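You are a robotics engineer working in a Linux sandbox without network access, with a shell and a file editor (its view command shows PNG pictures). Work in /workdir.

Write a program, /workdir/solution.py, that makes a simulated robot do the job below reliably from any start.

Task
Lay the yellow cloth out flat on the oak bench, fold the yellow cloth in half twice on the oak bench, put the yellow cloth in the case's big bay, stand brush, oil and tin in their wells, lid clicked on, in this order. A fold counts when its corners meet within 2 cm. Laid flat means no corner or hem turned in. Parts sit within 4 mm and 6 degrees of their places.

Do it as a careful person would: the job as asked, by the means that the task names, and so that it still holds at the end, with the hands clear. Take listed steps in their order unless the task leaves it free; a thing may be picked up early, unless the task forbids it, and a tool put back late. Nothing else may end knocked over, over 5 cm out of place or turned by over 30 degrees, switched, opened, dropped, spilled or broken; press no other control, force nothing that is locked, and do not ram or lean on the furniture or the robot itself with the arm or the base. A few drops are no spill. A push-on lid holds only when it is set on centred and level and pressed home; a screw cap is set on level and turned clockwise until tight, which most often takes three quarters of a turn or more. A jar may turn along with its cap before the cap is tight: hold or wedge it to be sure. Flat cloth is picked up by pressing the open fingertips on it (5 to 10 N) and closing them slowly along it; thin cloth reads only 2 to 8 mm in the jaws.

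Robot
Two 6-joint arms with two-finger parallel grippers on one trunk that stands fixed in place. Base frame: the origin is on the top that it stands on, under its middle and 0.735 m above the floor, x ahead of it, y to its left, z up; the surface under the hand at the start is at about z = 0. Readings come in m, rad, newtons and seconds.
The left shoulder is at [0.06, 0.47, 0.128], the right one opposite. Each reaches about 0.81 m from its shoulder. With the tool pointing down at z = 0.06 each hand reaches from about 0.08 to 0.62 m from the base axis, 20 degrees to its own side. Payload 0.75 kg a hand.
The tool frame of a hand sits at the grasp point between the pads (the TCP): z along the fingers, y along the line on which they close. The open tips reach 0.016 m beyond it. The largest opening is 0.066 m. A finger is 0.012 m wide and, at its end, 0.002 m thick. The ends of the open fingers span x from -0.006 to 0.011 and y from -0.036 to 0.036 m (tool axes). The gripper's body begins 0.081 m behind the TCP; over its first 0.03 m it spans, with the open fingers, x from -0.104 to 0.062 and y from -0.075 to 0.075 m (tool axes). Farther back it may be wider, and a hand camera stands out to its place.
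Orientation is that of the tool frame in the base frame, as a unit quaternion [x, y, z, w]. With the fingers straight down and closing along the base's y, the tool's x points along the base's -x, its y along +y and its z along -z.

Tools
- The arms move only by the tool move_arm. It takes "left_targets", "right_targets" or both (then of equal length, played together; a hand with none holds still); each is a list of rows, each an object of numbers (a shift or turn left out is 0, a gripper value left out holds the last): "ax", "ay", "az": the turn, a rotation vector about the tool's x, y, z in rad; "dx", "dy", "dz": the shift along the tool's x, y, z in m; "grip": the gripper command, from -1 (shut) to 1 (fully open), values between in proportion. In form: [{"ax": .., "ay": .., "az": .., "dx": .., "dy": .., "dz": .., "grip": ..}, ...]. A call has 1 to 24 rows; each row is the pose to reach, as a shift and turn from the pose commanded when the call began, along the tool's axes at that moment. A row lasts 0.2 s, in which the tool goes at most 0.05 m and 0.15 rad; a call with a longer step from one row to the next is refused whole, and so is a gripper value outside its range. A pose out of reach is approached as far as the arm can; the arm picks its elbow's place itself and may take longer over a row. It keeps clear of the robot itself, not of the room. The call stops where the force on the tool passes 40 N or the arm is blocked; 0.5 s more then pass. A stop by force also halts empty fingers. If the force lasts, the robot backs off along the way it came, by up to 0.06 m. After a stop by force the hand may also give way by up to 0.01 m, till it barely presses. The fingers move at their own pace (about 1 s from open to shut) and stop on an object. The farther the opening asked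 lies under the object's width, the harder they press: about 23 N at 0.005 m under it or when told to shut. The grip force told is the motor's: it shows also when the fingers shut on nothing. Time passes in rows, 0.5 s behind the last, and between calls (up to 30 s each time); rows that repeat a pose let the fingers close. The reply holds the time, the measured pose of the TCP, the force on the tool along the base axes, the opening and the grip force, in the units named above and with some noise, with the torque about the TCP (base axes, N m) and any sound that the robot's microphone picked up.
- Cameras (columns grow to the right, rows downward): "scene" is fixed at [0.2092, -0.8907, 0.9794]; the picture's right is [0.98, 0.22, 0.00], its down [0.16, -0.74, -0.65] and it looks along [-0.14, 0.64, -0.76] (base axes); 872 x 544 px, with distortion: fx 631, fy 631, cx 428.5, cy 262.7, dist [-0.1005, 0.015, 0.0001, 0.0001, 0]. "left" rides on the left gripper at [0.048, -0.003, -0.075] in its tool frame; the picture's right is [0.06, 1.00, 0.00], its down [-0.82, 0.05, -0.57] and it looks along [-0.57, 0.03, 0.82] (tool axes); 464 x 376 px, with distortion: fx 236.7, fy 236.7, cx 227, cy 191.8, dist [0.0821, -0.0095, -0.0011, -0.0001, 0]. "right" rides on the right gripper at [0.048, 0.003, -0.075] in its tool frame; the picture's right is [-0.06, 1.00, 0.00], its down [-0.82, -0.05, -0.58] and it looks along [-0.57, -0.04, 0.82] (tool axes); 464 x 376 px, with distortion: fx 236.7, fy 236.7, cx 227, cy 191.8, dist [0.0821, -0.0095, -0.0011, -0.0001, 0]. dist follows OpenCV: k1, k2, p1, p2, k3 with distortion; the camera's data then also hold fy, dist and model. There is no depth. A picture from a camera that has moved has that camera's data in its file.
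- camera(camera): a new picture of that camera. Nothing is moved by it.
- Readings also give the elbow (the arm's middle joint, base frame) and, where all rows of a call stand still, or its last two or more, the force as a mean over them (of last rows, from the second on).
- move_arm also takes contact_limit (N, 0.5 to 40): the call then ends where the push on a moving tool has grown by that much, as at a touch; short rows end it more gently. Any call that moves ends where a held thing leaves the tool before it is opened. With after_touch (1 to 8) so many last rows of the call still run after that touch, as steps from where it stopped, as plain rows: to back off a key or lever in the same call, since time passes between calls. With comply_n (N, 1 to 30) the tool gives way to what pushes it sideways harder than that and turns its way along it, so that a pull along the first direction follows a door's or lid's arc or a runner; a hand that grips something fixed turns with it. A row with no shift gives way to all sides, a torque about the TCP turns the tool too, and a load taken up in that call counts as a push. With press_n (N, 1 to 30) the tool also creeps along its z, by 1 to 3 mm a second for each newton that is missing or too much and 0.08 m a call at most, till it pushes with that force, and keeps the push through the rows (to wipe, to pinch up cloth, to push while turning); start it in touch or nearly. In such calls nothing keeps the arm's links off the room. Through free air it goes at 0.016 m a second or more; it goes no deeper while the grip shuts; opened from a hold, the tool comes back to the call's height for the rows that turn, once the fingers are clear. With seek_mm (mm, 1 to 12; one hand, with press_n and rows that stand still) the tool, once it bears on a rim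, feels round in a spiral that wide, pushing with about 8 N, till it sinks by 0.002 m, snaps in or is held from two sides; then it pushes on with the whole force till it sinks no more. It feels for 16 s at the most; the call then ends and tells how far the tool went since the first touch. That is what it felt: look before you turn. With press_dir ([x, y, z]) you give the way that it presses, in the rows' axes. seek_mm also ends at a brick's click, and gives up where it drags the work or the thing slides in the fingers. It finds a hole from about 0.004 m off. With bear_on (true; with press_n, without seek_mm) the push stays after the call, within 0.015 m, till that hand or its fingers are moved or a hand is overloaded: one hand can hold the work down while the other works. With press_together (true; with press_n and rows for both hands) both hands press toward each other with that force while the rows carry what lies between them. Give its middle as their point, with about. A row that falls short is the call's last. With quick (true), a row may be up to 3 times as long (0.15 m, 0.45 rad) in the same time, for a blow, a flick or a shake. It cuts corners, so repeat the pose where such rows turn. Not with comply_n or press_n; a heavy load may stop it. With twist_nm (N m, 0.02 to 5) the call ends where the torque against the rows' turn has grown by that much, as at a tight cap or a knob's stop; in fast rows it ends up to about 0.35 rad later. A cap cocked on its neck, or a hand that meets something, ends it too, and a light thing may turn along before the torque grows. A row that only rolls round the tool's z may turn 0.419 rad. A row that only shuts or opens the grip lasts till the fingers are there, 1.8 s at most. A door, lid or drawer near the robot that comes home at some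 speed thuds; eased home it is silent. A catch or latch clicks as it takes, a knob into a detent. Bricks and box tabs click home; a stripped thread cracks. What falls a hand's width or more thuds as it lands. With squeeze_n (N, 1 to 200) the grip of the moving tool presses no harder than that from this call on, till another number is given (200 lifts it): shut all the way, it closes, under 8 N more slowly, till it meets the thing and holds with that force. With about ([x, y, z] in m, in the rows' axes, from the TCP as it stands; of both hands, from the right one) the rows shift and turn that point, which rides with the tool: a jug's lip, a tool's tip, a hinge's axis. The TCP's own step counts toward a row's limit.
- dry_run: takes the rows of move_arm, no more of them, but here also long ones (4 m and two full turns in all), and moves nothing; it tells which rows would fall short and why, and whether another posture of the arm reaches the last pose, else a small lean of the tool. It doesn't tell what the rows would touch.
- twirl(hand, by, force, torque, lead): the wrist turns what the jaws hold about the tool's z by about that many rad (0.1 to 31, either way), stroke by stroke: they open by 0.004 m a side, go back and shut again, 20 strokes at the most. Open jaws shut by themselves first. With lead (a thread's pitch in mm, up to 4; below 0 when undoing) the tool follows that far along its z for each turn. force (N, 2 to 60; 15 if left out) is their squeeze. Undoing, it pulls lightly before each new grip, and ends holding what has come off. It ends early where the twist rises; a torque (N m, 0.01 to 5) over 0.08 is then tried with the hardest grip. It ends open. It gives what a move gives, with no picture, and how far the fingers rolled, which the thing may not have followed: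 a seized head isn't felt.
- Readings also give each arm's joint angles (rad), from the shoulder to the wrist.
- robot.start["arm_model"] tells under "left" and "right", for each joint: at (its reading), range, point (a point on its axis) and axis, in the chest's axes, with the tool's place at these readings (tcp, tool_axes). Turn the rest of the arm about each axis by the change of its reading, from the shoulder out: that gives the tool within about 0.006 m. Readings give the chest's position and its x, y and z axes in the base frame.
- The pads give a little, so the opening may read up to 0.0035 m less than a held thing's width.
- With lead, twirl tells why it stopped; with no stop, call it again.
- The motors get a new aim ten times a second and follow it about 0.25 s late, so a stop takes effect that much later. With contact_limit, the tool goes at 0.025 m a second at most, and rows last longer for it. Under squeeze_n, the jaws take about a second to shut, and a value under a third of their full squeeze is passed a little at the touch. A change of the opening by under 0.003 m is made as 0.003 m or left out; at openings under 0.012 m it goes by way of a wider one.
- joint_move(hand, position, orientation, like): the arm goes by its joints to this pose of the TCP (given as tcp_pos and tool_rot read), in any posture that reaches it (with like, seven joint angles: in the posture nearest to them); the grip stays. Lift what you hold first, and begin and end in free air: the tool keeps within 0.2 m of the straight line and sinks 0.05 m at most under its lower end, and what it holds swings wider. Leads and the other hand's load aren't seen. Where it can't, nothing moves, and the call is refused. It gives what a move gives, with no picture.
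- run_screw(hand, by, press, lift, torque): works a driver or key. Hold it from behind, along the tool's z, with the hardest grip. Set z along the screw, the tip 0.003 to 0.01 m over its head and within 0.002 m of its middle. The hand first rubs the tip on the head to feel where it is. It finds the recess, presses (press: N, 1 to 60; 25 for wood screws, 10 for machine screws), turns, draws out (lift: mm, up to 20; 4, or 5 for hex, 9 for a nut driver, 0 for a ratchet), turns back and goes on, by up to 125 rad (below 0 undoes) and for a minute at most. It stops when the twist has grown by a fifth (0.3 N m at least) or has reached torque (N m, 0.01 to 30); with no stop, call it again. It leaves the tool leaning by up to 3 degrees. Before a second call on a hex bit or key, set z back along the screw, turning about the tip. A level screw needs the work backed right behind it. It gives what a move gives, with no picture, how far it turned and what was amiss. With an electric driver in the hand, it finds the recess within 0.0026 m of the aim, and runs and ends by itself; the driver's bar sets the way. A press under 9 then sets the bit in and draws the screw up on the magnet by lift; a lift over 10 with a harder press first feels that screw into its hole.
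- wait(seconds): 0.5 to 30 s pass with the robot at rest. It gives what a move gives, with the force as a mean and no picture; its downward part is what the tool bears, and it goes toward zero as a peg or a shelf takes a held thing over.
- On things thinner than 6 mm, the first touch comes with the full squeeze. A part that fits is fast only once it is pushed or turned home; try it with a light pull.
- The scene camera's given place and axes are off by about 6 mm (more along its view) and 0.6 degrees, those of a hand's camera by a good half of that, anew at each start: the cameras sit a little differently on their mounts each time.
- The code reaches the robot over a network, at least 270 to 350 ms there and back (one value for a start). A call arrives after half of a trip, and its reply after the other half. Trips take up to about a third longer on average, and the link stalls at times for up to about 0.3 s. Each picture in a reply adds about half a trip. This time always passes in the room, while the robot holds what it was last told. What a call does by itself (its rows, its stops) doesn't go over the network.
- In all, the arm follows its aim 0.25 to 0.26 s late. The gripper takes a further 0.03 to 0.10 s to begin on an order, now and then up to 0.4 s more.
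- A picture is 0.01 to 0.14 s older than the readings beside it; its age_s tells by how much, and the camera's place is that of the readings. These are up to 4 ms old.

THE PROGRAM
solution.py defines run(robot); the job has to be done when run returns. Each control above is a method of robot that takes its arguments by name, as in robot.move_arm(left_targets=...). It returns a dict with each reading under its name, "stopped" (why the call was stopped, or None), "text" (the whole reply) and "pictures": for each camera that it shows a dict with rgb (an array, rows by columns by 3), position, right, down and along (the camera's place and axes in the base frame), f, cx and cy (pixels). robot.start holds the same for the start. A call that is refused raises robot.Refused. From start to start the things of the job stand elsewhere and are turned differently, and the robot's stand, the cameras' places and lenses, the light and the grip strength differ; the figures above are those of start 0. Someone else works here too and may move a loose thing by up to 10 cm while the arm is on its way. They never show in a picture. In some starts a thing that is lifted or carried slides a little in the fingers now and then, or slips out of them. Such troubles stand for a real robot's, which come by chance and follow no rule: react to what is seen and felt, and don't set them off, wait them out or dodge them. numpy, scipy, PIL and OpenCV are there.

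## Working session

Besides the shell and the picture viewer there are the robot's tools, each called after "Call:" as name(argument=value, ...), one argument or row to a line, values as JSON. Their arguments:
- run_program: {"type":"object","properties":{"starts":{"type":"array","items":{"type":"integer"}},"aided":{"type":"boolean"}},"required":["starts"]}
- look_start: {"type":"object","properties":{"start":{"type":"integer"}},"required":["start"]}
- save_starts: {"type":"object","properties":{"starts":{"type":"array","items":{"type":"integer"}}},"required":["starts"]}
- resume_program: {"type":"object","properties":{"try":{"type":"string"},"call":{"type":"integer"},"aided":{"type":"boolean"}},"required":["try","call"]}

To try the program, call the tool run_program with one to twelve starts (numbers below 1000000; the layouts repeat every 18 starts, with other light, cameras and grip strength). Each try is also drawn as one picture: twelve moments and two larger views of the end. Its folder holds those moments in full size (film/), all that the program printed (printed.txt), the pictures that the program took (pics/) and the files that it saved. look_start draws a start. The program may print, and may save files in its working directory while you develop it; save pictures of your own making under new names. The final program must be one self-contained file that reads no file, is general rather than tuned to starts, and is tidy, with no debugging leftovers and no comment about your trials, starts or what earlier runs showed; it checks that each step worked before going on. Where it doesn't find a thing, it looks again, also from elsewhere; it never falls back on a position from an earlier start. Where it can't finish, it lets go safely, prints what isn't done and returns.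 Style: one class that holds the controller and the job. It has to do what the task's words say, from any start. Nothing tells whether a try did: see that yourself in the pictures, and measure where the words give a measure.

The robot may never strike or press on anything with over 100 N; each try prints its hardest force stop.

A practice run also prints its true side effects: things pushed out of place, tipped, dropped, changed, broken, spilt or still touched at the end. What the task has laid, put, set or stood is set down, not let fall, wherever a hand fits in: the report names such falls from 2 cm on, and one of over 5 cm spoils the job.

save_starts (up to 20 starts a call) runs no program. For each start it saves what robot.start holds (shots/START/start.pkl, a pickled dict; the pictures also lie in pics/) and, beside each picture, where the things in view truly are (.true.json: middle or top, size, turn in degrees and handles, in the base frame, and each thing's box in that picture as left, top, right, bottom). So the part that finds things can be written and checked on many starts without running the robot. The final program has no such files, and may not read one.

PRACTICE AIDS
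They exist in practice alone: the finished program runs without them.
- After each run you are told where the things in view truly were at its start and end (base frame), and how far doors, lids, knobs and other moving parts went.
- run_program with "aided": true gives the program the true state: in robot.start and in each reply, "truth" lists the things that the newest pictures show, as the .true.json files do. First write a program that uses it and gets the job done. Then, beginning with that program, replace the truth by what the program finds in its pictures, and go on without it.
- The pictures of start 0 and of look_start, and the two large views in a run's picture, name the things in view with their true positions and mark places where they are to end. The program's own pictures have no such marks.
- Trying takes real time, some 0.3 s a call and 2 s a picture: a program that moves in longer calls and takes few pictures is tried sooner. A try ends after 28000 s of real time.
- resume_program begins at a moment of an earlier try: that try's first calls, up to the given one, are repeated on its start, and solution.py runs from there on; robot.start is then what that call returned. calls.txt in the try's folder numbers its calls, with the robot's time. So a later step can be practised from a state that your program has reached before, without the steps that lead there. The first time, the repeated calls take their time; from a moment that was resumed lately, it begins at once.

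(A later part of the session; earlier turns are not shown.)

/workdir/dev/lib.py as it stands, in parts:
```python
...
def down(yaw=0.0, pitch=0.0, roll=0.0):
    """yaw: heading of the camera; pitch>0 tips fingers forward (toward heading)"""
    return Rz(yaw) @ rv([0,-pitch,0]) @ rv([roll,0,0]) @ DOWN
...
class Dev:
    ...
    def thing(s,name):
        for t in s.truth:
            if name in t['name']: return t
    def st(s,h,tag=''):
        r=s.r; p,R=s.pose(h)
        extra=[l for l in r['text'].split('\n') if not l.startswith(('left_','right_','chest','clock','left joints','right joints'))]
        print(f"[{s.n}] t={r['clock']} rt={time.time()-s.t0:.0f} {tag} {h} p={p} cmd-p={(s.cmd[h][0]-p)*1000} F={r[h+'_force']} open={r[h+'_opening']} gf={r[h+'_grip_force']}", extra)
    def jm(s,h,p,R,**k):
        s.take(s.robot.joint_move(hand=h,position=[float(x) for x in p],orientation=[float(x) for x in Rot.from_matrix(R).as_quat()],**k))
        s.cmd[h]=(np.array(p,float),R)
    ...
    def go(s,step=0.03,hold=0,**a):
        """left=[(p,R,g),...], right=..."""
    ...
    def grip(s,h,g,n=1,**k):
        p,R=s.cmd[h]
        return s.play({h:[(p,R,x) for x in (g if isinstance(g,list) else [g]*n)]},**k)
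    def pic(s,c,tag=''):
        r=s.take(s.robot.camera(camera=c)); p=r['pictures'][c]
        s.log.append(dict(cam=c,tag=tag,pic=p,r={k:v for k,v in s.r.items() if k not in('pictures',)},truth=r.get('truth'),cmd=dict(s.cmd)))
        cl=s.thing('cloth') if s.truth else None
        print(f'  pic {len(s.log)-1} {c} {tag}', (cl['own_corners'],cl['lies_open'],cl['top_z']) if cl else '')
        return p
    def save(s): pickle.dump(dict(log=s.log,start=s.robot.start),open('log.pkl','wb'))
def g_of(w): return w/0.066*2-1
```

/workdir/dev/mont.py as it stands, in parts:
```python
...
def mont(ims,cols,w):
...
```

View /workdir/tmp/a.png

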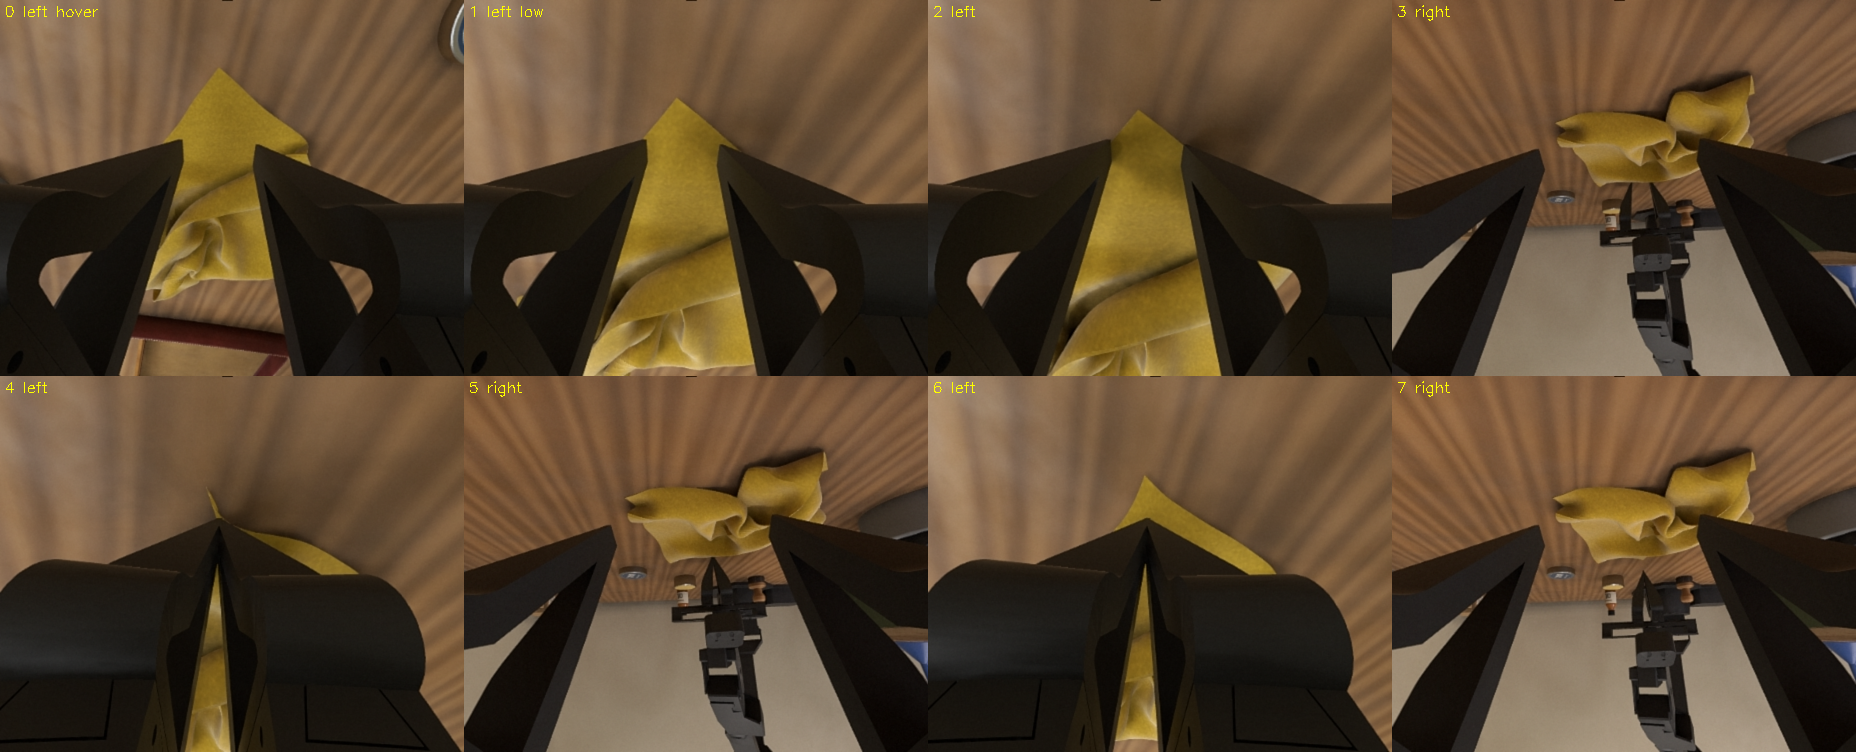

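```bash
cd /workdir; cat > solution.py <<'EOF'
import sys; sys.path.insert(0,'/workdir/dev')
from lib import *
def run(robot):
    d=Dev(robot)
    try: job(d)
    finally: d.save()
def job(d):
    for (inset,w,yaw,F,nrow) in [(0.035,0.045,-80,6,10),(0.03,0.04,10,6,10),(0.022,0.03,10,6,8),(0.026,0.03,-80,3,8)]:
        print('=====',inset,w,yaw,F,nrow)
        c=np.array(d.thing('cloth')['own_corners'][3])
        u=np.array([0.25,-0.97,0]); p=c+u*inset
        R=down(np.radians(yaw))
        d.jm('left',[p[0],p[1],0.08],R)
        d.go(left=([p[0],p[1],0.032],None,g_of(w)),hold=3)
        d.go(left=([p[0],p[1],0.0],),step=0.005,contact_limit=4); d.st('left','touch'); d.pic('left')
        d.grip('left',[g_of(w)]*3+list(np.linspace(g_of(w),-1,nrow))+[-1]*2,press_n=F); d.st('left','closed'); d.pic('left')
        d.go(left=([p[0],p[1],0.06],),step=0.015); d.st('left','lift'); d.pic('left')
        d.go(left=([p[0],p[1],0.035],),step=0.015); d.grip('left',0.0); d.go(left=([p[0],p[1],0.08],)); d.pic('left')
EOF
```

```text
(no output)
```

Call:
run_program(
  starts=[7],
  aided=true,
)

```text
start 7: the program ran to its end; ended at 80 s after 48 calls; force stops 0; side effects: none; picture: runs/004_start7/film.png
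truly, at the start (base frame, m): yellow cloth middle [0.212, 0.015, 0.014], its own corners [[0.174, 0.025, 0.001], [0.156, -0.068, 0.001], [0.34, -0.016, 0.001], [0.203, 0.177, 0.001]], 37% lying open; oak bench top [0.225, 0.035, 0.0], turned -90.0 degrees; case's big bay top [0.287, -0.29, 0.005], turned -90.0 degrees; small wax tin middle [0.245, 0.31, 0.013], turned -106.0 degrees; small oil bottle middle [0.242, 0.413, 0.04], turned 41.0 degrees; round polish brush middle [0.06, 0.328, 0.032], turned -37.0 degrees; small wax tin lid middle [0.359, 0.243, 0.006], turned 74.0 degrees; small carton of corners middle [0.59, -0.481, 0.025], turned -86.0 degrees; small carton of zip pulls middle [0.59, -0.403, 0.029], turned -90.0 degrees; small carton of sliders middle [0.59, -0.325, 0.033], turned -93.0 degrees; care case middle [0.24, -0.29, 0.016], turned -90.0 degrees; small carton of toggles middle [0.59, 0.331, 0.025], turned -85.0 degrees
truly, at the end (base frame, m): yellow cloth middle [0.208, 0.035, 0.012], its own corners [[0.167, 0.027, 0.001], [0.153, -0.064, 0.001], [0.366, -0.001, 0.003], [0.171, 0.22, 0.003]], 47% lying open; case's big bay top [0.287, -0.29, 0.005], turned -90.0 degrees; small wax tin middle [0.245, 0.31, 0.013], turned -106.0 degrees; small oil bottle middle [0.242, 0.413, 0.04], turned 41.0 degrees; round polish brush middle [0.06, 0.328, 0.032], turned -37.0 degrees; small wax tin lid middle [0.359, 0.243, 0.006], turned 74.0 degrees; small carton of corners middle [0.59, -0.481, 0.025], turned -86.0 degrees; small carton of zip pulls middle [0.59, -0.403, 0.029], turned -90.0 degrees; small carton of sliders middle [0.59, -0.325, 0.033], turned -93.0 degrees; care case middle [0.24, -0.29, 0.016], turned -90.0 degrees; small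 carton of toggles middle [0.59, 0.331, 0.025], turned -85.0 degrees
73, 0.025, 0.001], [0.153, -0.066, 0.001], [0.352, -0.031, 0.002], [0.185, 0.197, 0.001]], 0.44, 0.046)
===== 0.022 0.03 10 6 8
   STOP: stopped in row 6 (left hand): the force on the tool changed by as much as was asked; the commanded pose now lies on the row's line, as far along as the tool got
[27] t=49.3 rt=108 touch left p=[0.1914 0.1745 0.0172] cmd-p=[0. 0. 0.] F=[0.2, -0.8, 2.9] open=0.0206 gf=0.3 ["stopped in row 6 (left hand): the force on the tool changed by as much as was asked; the commanded pose now lies on the row's line, as far along as the tool got"]
  pic 8 left  ([[0.172, 0.026, 0.001], [0.153, -0.065, 0.001], [0.352, -0.03, 0.002], [0.184, 0.198, 0.0]], 0.44, 0.046)
[29] t=53.8 rt=119 closed left p=[0.193  0.1722 0.0172] cmd-p=[0. 0. 0.] F=[0.1, 0.4, 7.7] open=0.0018 gf=23.0 []
  pic 9 left  ([[0.172, 0.026, 0.001], [0.153, -0.065, 0.001], [0.353, -0.029, 0.002], [0.187, 0.183, 0.0]], 0.43, 0.046)
[31] t=55.7 rt=126 lift left p=[0.188  0.1818 0.0472] cmd-p=[ 2.5  -6.14 12.8 ] F=[-0.3, 0.0, -5.6] open=0.0018 gf=23.4 []
  pic 10 left  ([[0.167, 0.027, 0.001], [0.153, -0.064, 0.001], [0.357, -0.022, 0.002], [0.185, 0.19, 0.022]], 0.44, 0.048)
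  pic 11 left  ([[0.167, 0.027, 0.001], [0.153, -0.064, 0.001], [0.357, -0.022, 0.002], [0.18, 0.205, 0.001]], 0.46, 0.047)
===== 0.026 0.03 -80 3 8
   STOP: stopped in row 6 (left hand): the force on the tool changed by as much as was asked; the commanded pose now lies on the row's line, as far along as the tool got
[39] t=66.7 rt=148 touch left p=[0.1869 0.1808 0.0177] cmd-p=[0. 0. 0.] F=[2.4, -1.7, 1.3] open=0.0297 gf=0.4 ["stopped in row 6 (left hand): the force on the tool changed by as much as was asked; the commanded pose now lies on the row's line, as far along as the tool got"]
  pic 12 left  ([[0.167, 0.027, 0.001], [0.153, -0.064, 0.001], [0.357, -0.022, 0.002], [0.177, 0.212, 0.007]], 0.46, 0.046)
[41] t=73.0 rt=166 closed left p=[0.1866 0.1803 0.0176] cmd-p=[0. 0. 0.] F=[0.4, -0.2, 7.6] open=0.0 gf=26.2 []
  pic 13 left  ([[0.167, 0.027, 0.001], [0.153, -0.064, 0.001], [0.366, -0.001, 0.002], [0.166, 0.211, 0.007]], 0.45, 0.044)
[43] t=74.9 rt=171 lift left p=[0.1844 0.185  0.0473] cmd-p=[ 2.1  -5.22 12.7 ] F=[0.2, 0.3, -4.5] open=0.0 gf=26.0 []
  pic 14 left  ([[0.167, 0.027, 0.001], [0.153, -0.064, 0.001], [0.366, -0.001, 0.003], [0.171, 0.22, 0.003]], 0.47, 0.045)
  pic 15 left  ([[0.167, 0.027, 0.001], [0.153, -0.064, 0.001], [0.366, -0.001, 0.003], [0.171, 0.22, 0.003]], 0.47, 0.045)
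```

```bash
cd /workdir; R=$(ls -d runs/* | tail -1); grep -v STOP $R/printed.txt | cut -c1-170; python3 dev/mont.py $R all 4 400
```

```text
===== 0.035 0.045 -80 6 10
[3] t=5.6 rt=6 touch left p=[0.2128 0.1426 0.0173] cmd-p=[0. 0. 0.] F=[1.2, -1.6, 1.6] open=0.0448 gf=0.0 ["stopped in row 6 (left hand): the force on the tool changed by
  pic 0 left  ([[0.174, 0.025, 0.001], [0.156, -0.068, 0.001], [0.34, -0.016, 0.001], [0.203, 0.175, 0.001]], 0.37, 0.047)
[5] t=16.9 rt=34 closed left p=[0.2138 0.1401 0.0173] cmd-p=[0. 0. 0.] F=[-1.9, 3.2, 9.5] open=0.0024 gf=6.8 []
  pic 1 left  ([[0.174, 0.025, 0.001], [0.155, -0.068, 0.001], [0.343, -0.018, 0.001], [0.205, 0.162, 0.017]], 0.35, 0.045)
[7] t=18.7 rt=41 lift left p=[0.2087 0.1513 0.0421] cmd-p=[ 3.05 -8.25 17.9 ] F=[-0.1, -0.4, -5.2] open=0.0024 gf=6.7 []
  pic 2 left  ([[0.173, 0.025, 0.001], [0.155, -0.067, 0.001], [0.351, -0.031, 0.002], [0.2, 0.173, 0.043]], 0.37, 0.048)
  pic 3 left  ([[0.173, 0.025, 0.001], [0.155, -0.067, 0.001], [0.351, -0.031, 0.002], [0.194, 0.187, 0.012]], 0.4, 0.045)
===== 0.03 0.04 10 6 10
[15] t=29.5 rt=61 touch left p=[0.2011 0.1582 0.0174] cmd-p=[0. 0. 0.] F=[-0.2, 1.1, 1.9] open=0.0318 gf=0.4 ["stopped in row 6 (left hand): the force on the tool changed
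  pic 4 left  ([[0.174, 0.025, 0.001], [0.155, -0.067, 0.001], [0.351, -0.031, 0.002], [0.194, 0.188, 0.0]], 0.41, 0.045)
[17] t=37.6 rt=85 closed left p=[0.2022 0.1555 0.0173] cmd-p=[0. 0. 0.] F=[-1.1, 1.2, 6.5] open=0.0021 gf=33.0 []
  pic 5 left  ([[0.173, 0.025, 0.001], [0.154, -0.067, 0.001], [0.351, -0.032, 0.002], [0.198, 0.168, 0.0]], 0.4, 0.046)
[19] t=39.5 rt=91 lift left p=[0.1983 0.1641 0.0449] cmd-p=[ 3.2 -6.2 15.1] F=[1.0, 0.5, -5.1] open=0.0021 gf=33.2 []
  pic 6 left  ([[0.173, 0.025, 0.001], [0.153, -0.066, 0.001], [0.352, -0.031, 0.002], [0.195, 0.171, 0.019]], 0.41, 0.048)
  pic 7 left  ([[0.173, 0.025, 0.001], [0.153, -0.066, 0.001], [0.352, -0.031, 0.002], [0.185, 0.197, 0.001]], 0.44, 0.046)
===== 0.022 0.03 10 6 8
[27] t=49.3 rt=108 touch left p=[0.1914 0.1745 0.0172] cmd-p=[0. 0. 0.] F=[0.2, -0.8, 2.9] open=0.0206 gf=0.3 ["stopped in row 6 (left hand): the force on the tool change
  pic 8 left  ([[0.172, 0.026, 0.001], [0.153, -0.065, 0.001], [0.352, -0.03, 0.002], [0.184, 0.198, 0.0]], 0.44, 0.046)
[29] t=53.8 rt=119 closed left p=[0.193  0.1722 0.0172] cmd-p=[0. 0. 0.] F=[0.1, 0.4, 7.7] open=0.0018 gf=23.0 []
  pic 9 left  ([[0.172, 0.026, 0.001], [0.153, -0.065, 0.001], [0.353, -0.029, 0.002], [0.187, 0.183, 0.0]], 0.43, 0.046)
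[31] t=55.7 rt=126 lift left p=[0.188  0.1818 0.0472] cmd-p=[ 2.5  -6.14 12.8 ] F=[-0.3, 0.0, -5.6] open=0.0018 gf=23.4 []
  pic 10 left  ([[0.167, 0.027, 0.001], [0.153, -0.064, 0.001], [0.357, -0.022, 0.002], [0.185, 0.19, 0.022]], 0.44, 0.048)
  pic 11 left  ([[0.167, 0.027, 0.001], [0.153, -0.064, 0.001], [0.357, -0.022, 0.002], [0.18, 0.205, 0.001]], 0.46, 0.047)
===== 0.026 0.03 -80 3 8
[39] t=66.7 rt=148 touch left p=[0.1869 0.1808 0.0177] cmd-p=[0. 0. 0.] F=[2.4, -1.7, 1.3] open=0.0297 gf=0.4 ["stopped in row 6 (left hand): the force on the tool change
  pic 12 left  ([[0.167, 0.027, 0.001], [0.153, -0.064, 0.001], [0.357, -0.022, 0.002], [0.177, 0.212, 0.007]], 0.46, 0.046)
[41] t=73.0 rt=166 closed left p=[0.1866 0.1803 0.0176] cmd-p=[0. 0. 0.] F=[0.4, -0.2, 7.6] open=0.0 gf=26.2 []
  pic 13 left  ([[0.167, 0.027, 0.001], [0.153, -0.064, 0.001], [0.366, -0.001, 0.002], [0.166, 0.211, 0.007]], 0.45, 0.044)
[43] t=74.9 rt=171 lift left p=[0.1844 0.185  0.0473] cmd-p=[ 2.1  -5.22 12.7 ] F=[0.2, 0.3, -4.5] open=0.0 gf=26.0 []
  pic 14 left  ([[0.167, 0.027, 0.001], [0.153, -0.064, 0.001], [0.366, -0.001, 0.003], [0.171, 0.22, 0.003]], 0.47, 0.045)
  pic 15 left  ([[0.167, 0.027, 0.001], [0.153, -0.064, 0.001], [0.366, -0.001, 0.003], [0.171, 0.22, 0.003]], 0.47, 0.045)
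```

View /workdir/tmp/a.png

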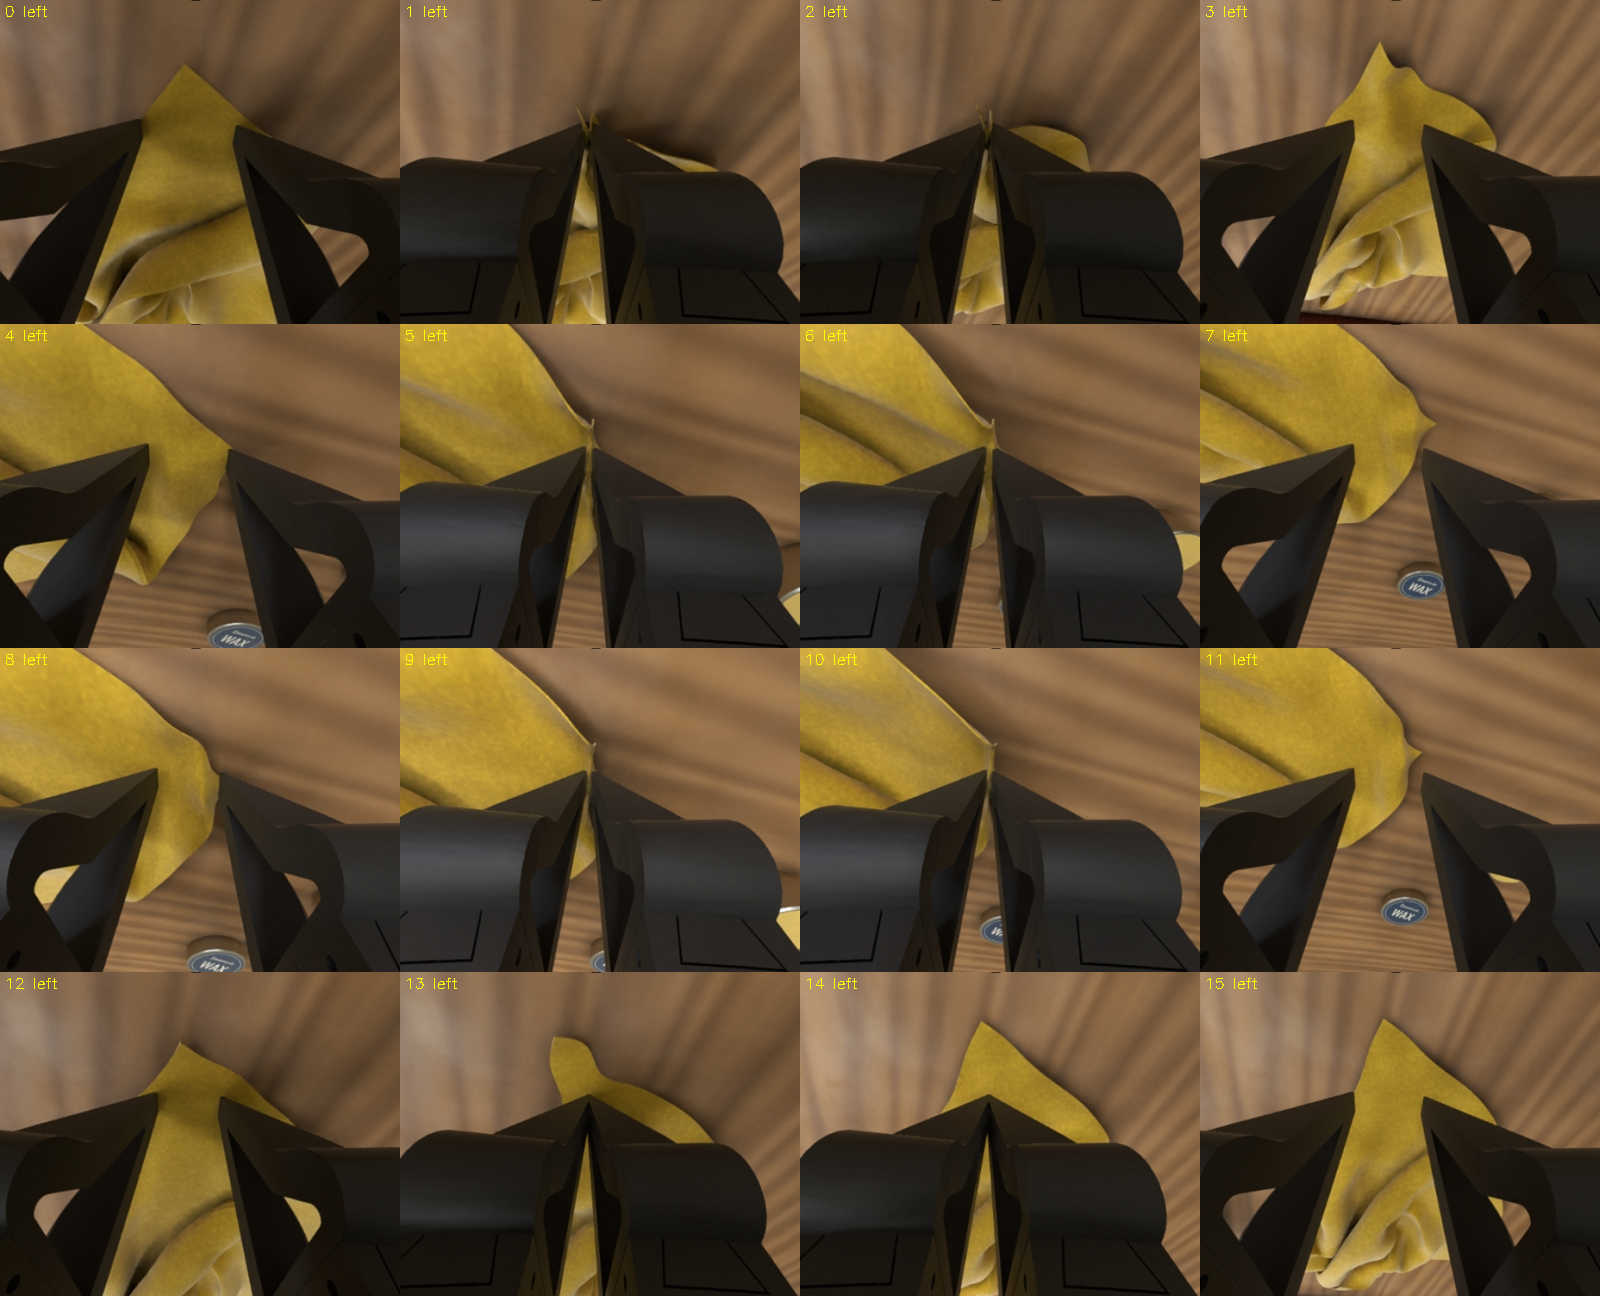

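```bash
cd /workdir
cat > solution.py <<'EOF'
import sys; sys.path.insert(0,'/workdir/dev')
from lib import *
def run(robot):
    d=Dev(robot)
    try: job(d)
    finally: d.save()
def job(d):
    rng=np.random.default_rng(1)
    d.jm('left',[0.3,0.45,0.3],down(0))
    P=[(0.12,-0.29,0.12,0,0),(0.13,-0.29,0.07,0,0),(0.13,-0.29,0.2,0,0),(0.25,-0.29,0.25,0,-30),(0.25,-0.38,0.2,90,0),(0.13,-0.3,0.12,90,0),(0.13,-0.22,0.12,90,-20),
       (0.35,-0.3,0.2,90,-20),(0.4,-0.25,0.2,150,0),(0.3,-0.15,0.2,-60,0),(0.2,-0.1,0.15,-80,0),(0.4,-0.1,0.2,-90,-10),(0.3,0.0,0.2,-90,0),(0.2,0.05,0.15,-90,0),(0.3,-0.1,0.3,0,-35),(0.15,-0.15,0.2,0,-10),(0.12,-0.29,0.12,0,0)]
    for x,y,z,yaw,pit in P:
        try: d.jm('right',[x,y,z],down(np.radians(yaw),np.radians(pit)))
        except Exception as e: print('refused',x,y,z,yaw,pit,e); continue
        d.st('right'); print(d.r['right_joint angles']); d.pic('right')
    d.jm('right',[0.42,-0.47,0.3],down(0))
    P=[(0.3,0.0,0.2,-90,0),(0.2,-0.05,0.15,-90,0),(0.25,0.0,0.15,-90,30),(0.4,0.1,0.25,-90,20),(0.15,0.1,0.25,-70,20),(0.3,-0.1,0.2,-70,20)]
    for x,y,z,yaw,pit in P:
        try: d.jm('left',[x,y,z],down(np.radians(yaw),np.radians(pit)))
        except Exception as e: print('refused',x,y,z,yaw,pit,e); continue
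        d.st('left'); print(d.r['left_joint angles']); d.pic('left')
EOF
```

```text
(no output)
```

Call:
run_program(
  starts=[0,1,2],
  aided=true,
)

```text
start 0: the program ran to its end; ended at 55 s after 46 calls; force stops 0; side effects: none; picture: runs/005_start0/film.png
truly, at the start (base frame, m): yellow cloth middle [0.263, 0.084, 0.017], its own corners [[0.242, 0.12, 0.005], [0.179, 0.042, 0.001], [0.315, 0.001, 0.001], [0.354, 0.211, 0.001]], 30% lying open; oak bench top [0.225, 0.035, 0.0], turned -90.0 degrees; case's big bay top [0.287, -0.29, 0.005], turned -90.0 degrees; small wax tin middle [0.319, 0.235, 0.013], turned 169.0 degrees; small oil bottle middle [0.348, 0.383, 0.04], turned 137.0 degrees; round polish brush middle [0.129, 0.34, 0.032], turned -48.0 degrees; small wax tin lid middle [0.096, 0.184, 0.006], turned 71.0 degrees; small carton of corners middle [0.59, -0.481, 0.025], turned -86.0 degrees; small carton of zip pulls middle [0.59, -0.403, 0.029], turned -90.0 degrees; small carton of sliders middle [0.59, -0.325, 0.033], turned -93.0 degrees; care case middle [0.24, -0.29, 0.016], turned -90.0 degrees; small carton of toggles middle [0.59, 0.331, 0.025], turned -85.0 degrees; small carton of clasps middle [0.59, 0.409, 0.029], turned -93.0 degrees; small carton of strap ends middle [0.59, 0.487, 0.033], turned -91.0 degrees
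truly, at the end (base frame, m): yellow cloth middle [0.263, 0.084, 0.017], its own corners [[0.242, 0.12, 0.005], [0.179, 0.042, 0.001], [0.315, 0.001, 0.001], [0.354, 0.211, 0.001]], 30% lying open; oak bench top [0.225, 0.035, 0.0], turned -90.0 degrees; case's big bay top [0.287, -0.29, 0.005], turned -90.0 degrees; small wax tin middle [0.319, 0.235, 0.013], turned 169.0 degrees; small oil bottle middle [0.348, 0.383, 0.04], turned 137.0 degrees; round polish brush middle [0.129, 0.34, 0.032], turned -48.0 degrees; small wax tin lid middle [0.096, 0.184, 0.006], turned 71.0 degrees; small carton of corners middle [0.59, -0.481, 0.025], turned -86.0 degrees; small carton of zip pulls middle [0.59, -0.403, 0.029], turned -90.0 degrees; small carton of sliders middle [0.59, -0.325, 0.033], turned -93.0 degrees; care case middle [0.24, -0.29, 0.016], turned -90.0 degrees
0.12, 0.005], [0.179, 0.042, 0.001], [0.315, 0.001, 0.001], [0.354, 0.211, 0.001]], 0.3, 0.061)
[28] t=34.4 rt=43  right p=[0.2017 0.049  0.1476] cmd-p=[-1.7  1.   2.4] F=[0.1, 2.3, 3.4] open=0.0661 gf=0.0 []
[1.306, 0.712, 0.0, 0.754, -0.002, 1.682, 2.875]
  pic 13 right  ([[0.242, 0.12, 0.005], [0.179, 0.042, 0.001], [0.315, 0.001, 0.001], [0.354, 0.211, 0.001]], 0.3, 0.061)
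refused 0.3 -0.1 0.3 0 -35 it found no way there; nothing moved
[30] t=37.5 rt=46  right p=[ 0.1509 -0.148   0.1892] cmd-p=[-0.9 -2.  10.8] F=[2.8, 9.0, 1.8] open=0.0661 gf=0.0 []
[1.203, -0.01, 0.0, 1.726, 0.159, 1.531, 1.189]
  pic 14 right  ([[0.242, 0.12, 0.005], [0.179, 0.042, 0.001], [0.315, 0.001, 0.001], [0.354, 0.211, 0.001]], 0.3, 0.061)
[32] t=39.8 rt=49  right p=[ 0.1206 -0.2901  0.1172] cmd-p=[-0.6  0.1  2.8] F=[3.2, 5.5, 0.4] open=0.0661 gf=0.1 []
[1.241, -0.487, 0.0, 2.412, 0.005, 1.236, 1.243]
  pic 15 right  ([[0.242, 0.12, 0.005], [0.179, 0.042, 0.001], [0.315, 0.001, 0.001], [0.354, 0.211, 0.001]], 0.3, 0.061)
[35] t=45.0 rt=54  left p=[0.3005 0.0018 0.1925] cmd-p=[-0.5 -1.8  7.5] F=[-6.2, 13.3, -5.7] open=0.0661 gf=0.1 []
[1.096, 0.705, 0.0, 0.614, -0.002, 1.843, -0.468]
  pic 16 left  ([[0.242, 0.12, 0.005], [0.179, 0.042, 0.001], [0.315, 0.001, 0.001], [0.354, 0.211, 0.001]], 0.3, 0.061)
[37] t=46.8 rt=57  left p=[ 0.2016 -0.0491  0.1463] cmd-p=[-1.6 -0.9  3.7] F=[0.6, -2.9, 3.9] open=0.0661 gf=0.1 []
[1.306, 0.717, 0.0, 0.75, -0.003, 1.686, -0.265]
  pic 17 left  ([[0.242, 0.12, 0.005], [0.179, 0.042, 0.001], [0.315, 0.001, 0.001], [0.354, 0.211, 0.001]], 0.3, 0.061)
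[39] t=49.3 rt=60  left p=[ 0.2489 -0.0005  0.1295] cmd-p=[ 1.1  0.5 20.5] F=[3.7, -9.5, 0.6] open=0.0661 gf=0.1 []
[1.1, 0.278, 0.0, 1.611, 0.302, 0.85, -0.623]
  pic 18 left  ([[0.242, 0.12, 0.005], [0.179, 0.042, 0.001], [0.315, 0.001, 0.001], [0.354, 0.211, 0.001]], 0.3, 0.061)
[41] t=51.5 rt=63  left p=[0.3989 0.0995 0.2429] cmd-p=[1.1 0.5 7.1] F=[-8.7, 7.7, -5.2] open=0.0661 gf=0.1 []
[0.728, 0.354, 0.0, 1.073, 0.26, 1.494, -0.833]
  pic 19 left  ([[0.242, 0.12, 0.005], [0.179, 0.042, 0.001], [0.315, 0.001, 0.001], [0.354, 0.211, 0.001]], 0.3, 0.061)
[43] t=53.8 rt=66  left p=[0.1517 0.0971 0.2395] cmd-p=[-1.7  2.9 10.5] F=[1.9, -7.4, 3.6] open=0.0661 gf=0.1 []
[1.349, -0.122, 0.0, 1.705, -0.04, 1.248, 0.131]
  pic 20 left  ([[0.242, 0.12, 0.005], [0.179, 0.042, 0.001], [0.315, 0.001, 0.001], [0.354, 0.211, 0.001]], 0.3, 0.061)
refused 0.3 -0.1 0.2 -70 20 it found no way there; nothing moved

start 1: the program ran to its end; ended at 55 s after 46 calls; force stops 0; side effects: none; picture: runs/005_start1/film.png
truly, at the start (base frame, m): yellow cloth middle [0.249, 0.031, 0.011], its own corners [[0.173, 0.045, 0.001], [0.193, -0.045, 0.001], [0.315, -0.023, 0.004], [0.277, 0.191, 0.001]], 33% lying open; oak bench top [0.225, 0.035, 0.0], turned -90.0 degrees; case's big bay top [0.287, -0.29, 0.005], turned -90.0 degrees; small wax tin middle [0.006, 0.218, 0.013], turned -139.0 degrees; small oil bottle middle [0.153, 0.14, 0.04], turned -56.0 degrees; round polish brush middle [0.242, 0.228, 0.032], turned -42.0 degrees; small wax tin lid middle [0.231, 0.431, 0.006], turned 65.0 degrees; small carton of corners middle [0.59, -0.481, 0.025], turned -86.0 degrees; small carton of zip pulls middle [0.59, -0.403, 0.029], turned -90.0 degrees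; small carton of sliders middle [0.59, -0.325, 0.033], turned -93.0 degrees; care case middle [0.24, -0.29, 0.016], turned -90.0 degrees; small carton of toggles middle [0.59, 0.331, 0.025], turned -85.0 degrees; small carton of clasps middle [0.59, 0.409, 0.029], turned -93.0 degrees; small carton of strap ends middle [0.59, 0.487, 0.033], turned -91.0 degrees
truly, at the end (base frame, m): yellow cloth middle [0.249, 0.031, 0.011], its own corners [[0.173, 0.045, 0.001], [0.193, -0.045, 0.001], [0.315, -0.023, 0.004], [0.277, 0.191, 0.001]], 33% lying open; oak bench top [0.225, 0.035, 0.0], turned -90.0 degrees; case's big bay top [0.287, -0.29, 0.005], turned -90.0 degrees; small wax tin middle [0.006, 0.218, 0.013], turned -139.0 degrees; small oil bottle middle [0.153, 0.14, 0.04], turned -56.0 degrees; round polish brush middle [0.242, 0.228, 0.032], turned -42.0 degrees; small wax tin lid middle [0.231, 0.431, 0.006], turned 65.0 degrees; small carton of corners middle [0.59, -0.481, 0.025], turned -86.0 degrees; small carton of zip pulls middle [0.59, -0.403, 0.029], turned -90.0 degrees; small carton of sliders middle [0.59, -0.325, 0.033], turned -93.0 degrees; care case middle [0.24, -0.29, 0.016], turned -90.0 degrees
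01], [0.315, -0.023, 0.004], [0.277, 0.191, 0.001]], 0.33, 0.043)
[28] t=34.5 rt=44  right p=[0.201  0.0492 0.1473] cmd-p=[-1.   0.8  2.7] F=[2.0, 4.0, 4.1] open=0.0661 gf=0.0 []
[1.306, 0.712, 0.0, 0.756, 0.0, 1.682, 2.876]
  pic 13 right  ([[0.173, 0.045, 0.001], [0.193, -0.045, 0.001], [0.315, -0.023, 0.004], [0.277, 0.191, 0.001]], 0.33, 0.043)
refused 0.3 -0.1 0.3 0 -35 it found no way there; nothing moved
[30] t=37.6 rt=48  right p=[ 0.1504 -0.148   0.1903] cmd-p=[-0.4 -2.   9.7] F=[3.0, 9.4, 2.8] open=0.0661 gf=0.0 []
[1.203, -0.012, 0.0, 1.724, 0.159, 1.531, 1.189]
  pic 14 right  ([[0.173, 0.045, 0.001], [0.193, -0.045, 0.001], [0.315, -0.023, 0.004], [0.277, 0.191, 0.001]], 0.33, 0.043)
[32] t=39.9 rt=51  right p=[ 0.1196 -0.2897  0.1179] cmd-p=[ 0.4 -0.3  2.1] F=[4.0, 6.3, 1.8] open=0.0661 gf=0.0 []
[1.246, -0.485, 0.0, 2.409, 0.005, 1.239, 1.244]
  pic 15 right  ([[0.173, 0.045, 0.001], [0.193, -0.045, 0.001], [0.315, -0.023, 0.004], [0.277, 0.191, 0.001]], 0.33, 0.043)
[35] t=45.0 rt=56  left p=[0.3005 0.002  0.1931] cmd-p=[-0.5 -2.   6.9] F=[-7.5, 15.8, -6.9] open=0.0661 gf=0.1 []
[1.096, 0.703, 0.0, 0.618, 0.002, 1.84, -0.468]
  pic 16 left  ([[0.173, 0.045, 0.001], [0.193, -0.045, 0.001], [0.315, -0.023, 0.004], [0.277, 0.191, 0.001]], 0.33, 0.043)
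[37] t=46.8 rt=59  left p=[ 0.2012 -0.0493  0.1476] cmd-p=[-1.2 -0.7  2.4] F=[0.2, -2.1, 3.8] open=0.0661 gf=0.1 []
[1.306, 0.714, 0.0, 0.75, -0.002, 1.684, -0.269]
  pic 17 left  ([[0.173, 0.045, 0.001], [0.193, -0.045, 0.001], [0.315, -0.023, 0.004], [0.277, 0.191, 0.001]], 0.33, 0.043)
[39] t=49.2 rt=62  left p=[ 0.2496 -0.0006  0.1282] cmd-p=[ 0.4  0.6 21.8] F=[5.7, -9.4, 0.3] open=0.0661 gf=0.1 []
[1.1, 0.283, 0.0, 1.607, 0.304, 0.853, -0.623]
  pic 18 left  ([[0.173, 0.045, 0.001], [0.193, -0.045, 0.001], [0.315, -0.023, 0.004], [0.277, 0.191, 0.001]], 0.33, 0.043)
[41] t=51.5 rt=65  left p=[0.3976 0.0997 0.2433] cmd-p=[2.4 0.3 6.7] F=[-10.2, 8.0, -6.3] open=0.0661 gf=0.1 []
[0.728, 0.351, 0.0, 1.079, 0.262, 1.494, -0.836]
  pic 19 left  ([[0.173, 0.045, 0.001], [0.193, -0.045, 0.001], [0.315, -0.023, 0.004], [0.277, 0.191, 0.001]], 0.33, 0.043)
[43] t=53.8 rt=68  left p=[0.1512 0.0963 0.2376] cmd-p=[-1.2  3.7 12.4] F=[2.3, -8.2, 3.2] open=0.0661 gf=0.0 []
[1.353, -0.12, 0.0, 1.709, -0.042, 1.241, 0.14]
  pic 20 left  ([[0.173, 0.045, 0.001], [0.193, -0.045, 0.001], [0.315, -0.023, 0.004], [0.277, 0.191, 0.001]], 0.33, 0.043)
refused 0.3 -0.1 0.2 -70 20 it found no way there; nothing moved

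start 2: the program ran to its end; ended at 55 s after 46 calls; force stops 0; side effects: none; picture: runs/005_start2/film.png
truly, at the start (base frame, m): yellow cloth middle [0.191, 0.071, 0.016], its own corners [[0.175, 0.096, 0.001], [0.123, 0.018, 0.001], [0.254, -0.007, 0.001], [0.268, 0.199, 0.002]], 30% lying open; case's big bay top [0.287, -0.29, 0.005], turned -90.0 degrees; small wax tin middle [0.169, 0.306, 0.013], turned -39.0 degrees; small oil bottle middle [0.013, 0.286, 0.04], turned 151.0 degrees; round polish brush middle [0.383, 0.238, 0.032], turned 80.0 degrees; small wax tin lid middle [0.306, 0.433, 0.006], turned -13.0 degrees; small carton of corners middle [0.59, -0.481, 0.025], turned -86.0 degrees; small carton of zip pulls middle [0.59, -0.403, 0.029], turned -90.0 degrees; small carton of sliders middle [0.59, -0.325, 0.033], turned -93.0 degrees; small carton of clasps middle [0.59, 0.409, 0.029], turned -93.0 degrees; small carton of toggles middle [0.59, 0.331, 0.025], turned -85.0 degrees; small carton of strap ends middle [0.59, 0.487, 0.033], turned -91.0 degrees; care case middle [0.24, -0.29, 0.016], turned -90.0 degrees; small carton of key rings middle [0.59, 0.565, 0.025], turned -86.0 degrees
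truly, at the end (base frame, m): yellow cloth middle [0.191, 0.071, 0.016], its own corners [[0.175, 0.096, 0.001], [0.123, 0.018, 0.001], [0.254, -0.007, 0.001], [0.268, 0.199, 0.002]], 30% lying open; oak bench top [0.225, 0.035, 0.0], turned -90.0 degrees; case's big bay top [0.287, -0.29, 0.005], turned -90.0 degrees; small wax tin middle [0.169, 0.306, 0.013], turned -39.0 degrees; small oil bottle middle [0.013, 0.286, 0.04], turned 151.0 degrees; round polish brush middle [0.383, 0.238, 0.032], turned 80.0 degrees; small wax tin lid middle [0.306, 0.433, 0.006], turned -13.0 degrees; small carton of corners middle [0.59, -0.481, 0.025], turned -86.0 degrees; small carton of zip pulls middle [0.59, -0.403, 0.029], turned -90.0 degrees; small carton of sliders middle [0.59, -0.325, 0.033], turned -93.0 degrees; care case middle [0.24, -0.29, 0.016], turned -90.0 degrees
01], [0.123, 0.018, 0.001], [0.254, -0.007, 0.001], [0.268, 0.199, 0.002]], 0.3, 0.063)
[28] t=34.4 rt=44  right p=[0.2016 0.0492 0.1474] cmd-p=[-1.6  0.8  2.6] F=[0.3, 2.1, 2.8] open=0.066 gf=0.1 []
[1.306, 0.717, 0.0, 0.747, -0.002, 1.689, 2.876]
  pic 13 right  ([[0.175, 0.096, 0.001], [0.123, 0.018, 0.001], [0.254, -0.007, 0.001], [0.268, 0.199, 0.002]], 0.3, 0.063)
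refused 0.3 -0.1 0.3 0 -35 it found no way there; nothing moved
[30] t=37.5 rt=47  right p=[ 0.1504 -0.1478  0.1897] cmd-p=[-0.4 -2.2 10.3] F=[2.0, 7.7, 2.1] open=0.066 gf=0.2 []
[1.203, -0.012, 0.0, 1.726, 0.159, 1.529, 1.194]
  pic 14 right  ([[0.175, 0.096, 0.001], [0.123, 0.018, 0.001], [0.254, -0.007, 0.001], [0.268, 0.199, 0.002]], 0.3, 0.063)
[32] t=39.8 rt=50  right p=[ 0.12   -0.2897  0.1172] cmd-p=[ 0.  -0.3  2.8] F=[2.5, 5.2, 1.6] open=0.066 gf=0.1 []
[1.241, -0.483, 0.0, 2.41, 0.009, 1.237, 1.239]
  pic 15 right  ([[0.175, 0.096, 0.001], [0.123, 0.018, 0.001], [0.254, -0.007, 0.001], [0.268, 0.199, 0.002]], 0.3, 0.063)
[35] t=45.0 rt=55  left p=[0.3014 0.0012 0.1937] cmd-p=[-1.4 -1.2  6.3] F=[-6.1, 14.0, -6.5] open=0.066 gf=0.0 []
[1.096, 0.707, 0.0, 0.609, -0.002, 1.841, -0.468]
  pic 16 left  ([[0.175, 0.096, 0.001], [0.123, 0.018, 0.001], [0.254, -0.007, 0.001], [0.268, 0.199, 0.002]], 0.3, 0.063)
[37] t=46.7 rt=58  left p=[ 0.202  -0.0489  0.146 ] cmd-p=[-2.  -1.1  4. ] F=[1.1, -2.3, 3.1] open=0.066 gf=0.1 []
[1.304, 0.716, 0.0, 0.754, 0.0, 1.684, -0.265]
  pic 17 left  ([[0.175, 0.096, 0.001], [0.123, 0.018, 0.001], [0.254, -0.007, 0.001], [0.268, 0.199, 0.002]], 0.3, 0.063)
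[39] t=49.2 rt=61  left p=[ 0.2489 -0.0004  0.1288] cmd-p=[ 1.1  0.4 21.2] F=[4.8, -8.7, -0.6] open=0.066 gf=0.1 []
[1.1, 0.279, 0.0, 1.611, 0.304, 0.852, -0.625]
  pic 18 left  ([[0.175, 0.096, 0.001], [0.123, 0.018, 0.001], [0.254, -0.007, 0.001], [0.268, 0.199, 0.002]], 0.3, 0.063)
[41] t=51.6 rt=65  left p=[0.3981 0.0996 0.2432] cmd-p=[1.9 0.4 6.8] F=[-9.1, 6.8, -5.3] open=0.066 gf=0.1 []
[0.73, 0.354, 0.0, 1.073, 0.258, 1.496, -0.831]
  pic 19 left  ([[0.175, 0.096, 0.001], [0.123, 0.018, 0.001], [0.254, -0.007, 0.001], [0.268, 0.199, 0.002]], 0.3, 0.063)
[43] t=53.9 rt=68  left p=[0.1518 0.0973 0.2383] cmd-p=[-1.8  2.7 11.7] F=[1.8, -7.3, 2.7] open=0.066 gf=0.1 []
[1.351, -0.12, 0.0, 1.709, -0.045, 1.244, 0.136]
  pic 20 left  ([[0.175, 0.096, 0.001], [0.123, 0.018, 0.001], [0.254, -0.007, 0.001], [0.268, 0.199, 0.002]], 0.3, 0.063)
refused 0.3 -0.1 0.2 -70 20 it found no way there; nothing moved
```

```bash
cd /workdir; ls runs; R=$(ls -d runs/* | tail -1); grep -v -E "STOP|pic" $R/printed.txt | cut -c1-130 | paste - - | cut -c1-190; python3 dev/mont.py $R all 6 300
```

```text
002_start0
003_start7
004_start7
005_start0
005_start1
005_start2
[2] t=3.6 rt=4  right p=[ 0.1208 -0.2913  0.1173] cmd-p=[-0.8  1.3  2.7] F=[1.9, 4.6, 1.4] open=0.066 gf=0.0 []	[1.244, -0.49, 0.0, 2.414, -0.002, 1.237, 1.241]
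[4] t=5.4 rt=6  right p=[ 0.1292 -0.2899  0.0714] cmd-p=[ 0.8 -0.1 -1.4] F=[-1.2, 1.7, 4.2] open=0.066 gf=0.1 []	[1.204, -0.405, 0.0, 2.524, -0.002, 1.023, 1.201]
[6] t=7.5 rt=10  right p=[ 0.1299 -0.2908  0.1916] cmd-p=[0.1 0.8 8.4] F=[0.7, 1.0, -4.8] open=0.066 gf=0.0 []	[1.201, -0.536, 0.0, 2.19, -0.002, 1.511, 1.199]
[8] t=9.8 rt=12  right p=[ 0.2481 -0.2904  0.2458] cmd-p=[1.9 0.4 4.2] F=[-5.1, -3.9, -4.1] open=0.066 gf=0.0 []	[0.56, -0.065, 0.0, 1.676, 0.286, 1.972, 0.618]
[10] t=12.6 rt=15  right p=[ 0.25   -0.3783  0.1963] cmd-p=[ 0.  -1.7  3.7] F=[4.3, 3.2, 2.8] open=0.066 gf=0.1 []	[0.447, -0.471, 0.0, 2.131, 0.003, 1.504, -1.122]
[12] t=15.0 rt=19  right p=[ 0.1308 -0.3005  0.1177] cmd-p=[-0.8  0.5  2.3] F=[2.8, 5.4, 2.0] open=0.066 gf=0.1 []	[1.175, -0.513, 0.0, 2.429, 0.0, 1.243, -0.396]
[14] t=17.1 rt=22  right p=[ 0.1294 -0.2235  0.117 ] cmd-p=[0.6 3.5 3. ] F=[0.0, -6.0, -2.5] open=0.066 gf=0.1 []	[1.353, -0.031, 0.0, 2.033, -0.072, 1.485, -0.202]
[16] t=19.4 rt=25  right p=[ 0.3471 -0.2994  0.1954] cmd-p=[ 2.9 -0.6  4.6] F=[-5.2, -4.8, -3.5] open=0.066 gf=0.0 []	[0.691, 0.063, 0.0, 1.644, -0.262, 1.67, -0.876]
[18] t=21.8 rt=28  right p=[ 0.3963 -0.2513  0.1949] cmd-p=[3.7 1.3 5.1] F=[-6.7, -3.5, -2.6] open=0.066 gf=0.1 []	[0.579, 0.159, 0.0, 1.478, -0.007, 1.525, -2.033]
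[20] t=26.3 rt=33  right p=[ 0.301  -0.1503  0.1933] cmd-p=[-1.   0.3  6.7] F=[3.9, 2.5, 3.5] open=0.066 gf=0.0 []	[0.923, 0.154, 0.0, 1.492, 0.002, 1.513, 1.965]
[22] t=28.3 rt=36  right p=[ 0.2012 -0.1006  0.1492] cmd-p=[-1.2  0.6  0.8] F=[0.0, 1.5, 3.4] open=0.066 gf=0.0 []	[1.204, 0.15, 0.0, 1.644, 0.002, 1.351, 2.595]
[24] t=30.5 rt=39  right p=[ 0.3974 -0.1004  0.193 ] cmd-p=[2.6 0.4 7. ] F=[-7.3, -7.6, -3.8] open=0.066 gf=0.1 []	[0.784, 0.429, 0.0, 1.094, 0.119, 1.511, 2.354]
[26] t=32.6 rt=41  right p=[ 0.3007 -0.0008  0.193 ] cmd-p=[-0.7  0.8  7. ] F=[-6.1, -13.1, -4.7] open=0.066 gf=0.0 []	[1.096, 0.702, 0.0, 0.621, 0.003, 1.833, 2.665]
[28] t=34.4 rt=44  right p=[0.2016 0.0492 0.1474] cmd-p=[-1.6  0.8  2.6] F=[0.3, 2.1, 2.8] open=0.066 gf=0.1 []	[1.306, 0.717, 0.0, 0.747, -0.002, 1.689, 2.876]
refused 0.3 -0.1 0.3 0 -35 it found no way there; nothing moved	[30] t=37.5 rt=47  right p=[ 0.1504 -0.1478  0.1897] cmd-p=[-0.4 -2.2 10.3] F=[2.0, 7.7, 2.1] open=0.066 gf=0.2 []
[1.203, -0.012, 0.0, 1.726, 0.159, 1.529, 1.194]	[32] t=39.8 rt=50  right p=[ 0.12   -0.2897  0.1172] cmd-p=[ 0.  -0.3  2.8] F=[2.5, 5.2, 1.6] open=0.066 gf=0.1 []
[1.241, -0.483, 0.0, 2.41, 0.009, 1.237, 1.239]	[35] t=45.0 rt=55  left p=[0.3014 0.0012 0.1937] cmd-p=[-1.4 -1.2  6.3] F=[-6.1, 14.0, -6.5] open=0.066 gf=0.0 []
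[1.096, 0.707, 0.0, 0.609, -0.002, 1.841, -0.468]	[37] t=46.7 rt=58  left p=[ 0.202  -0.0489  0.146 ] cmd-p=[-2.  -1.1  4. ] F=[1.1, -2.3, 3.1] open=0.066 gf=0.1 []
[1.304, 0.716, 0.0, 0.754, 0.0, 1.684, -0.265]	[39] t=49.2 rt=61  left p=[ 0.2489 -0.0004  0.1288] cmd-p=[ 1.1  0.4 21.2] F=[4.8, -8.7, -0.6] open=0.066 gf=0.1 []
[1.1, 0.279, 0.0, 1.611, 0.304, 0.852, -0.625]	[41] t=51.6 rt=65  left p=[0.3981 0.0996 0.2432] cmd-p=[1.9 0.4 6.8] F=[-9.1, 6.8, -5.3] open=0.066 gf=0.1 []
[0.73, 0.354, 0.0, 1.073, 0.258, 1.496, -0.831]	[43] t=53.9 rt=68  left p=[0.1518 0.0973 0.2383] cmd-p=[-1.8  2.7 11.7] F=[1.8, -7.3, 2.7] open=0.066 gf=0.1 []
[1.351, -0.12, 0.0, 1.709, -0.045, 1.244, 0.136]	refused 0.3 -0.1 0.2 -70 20 it found no way there; nothing moved
```

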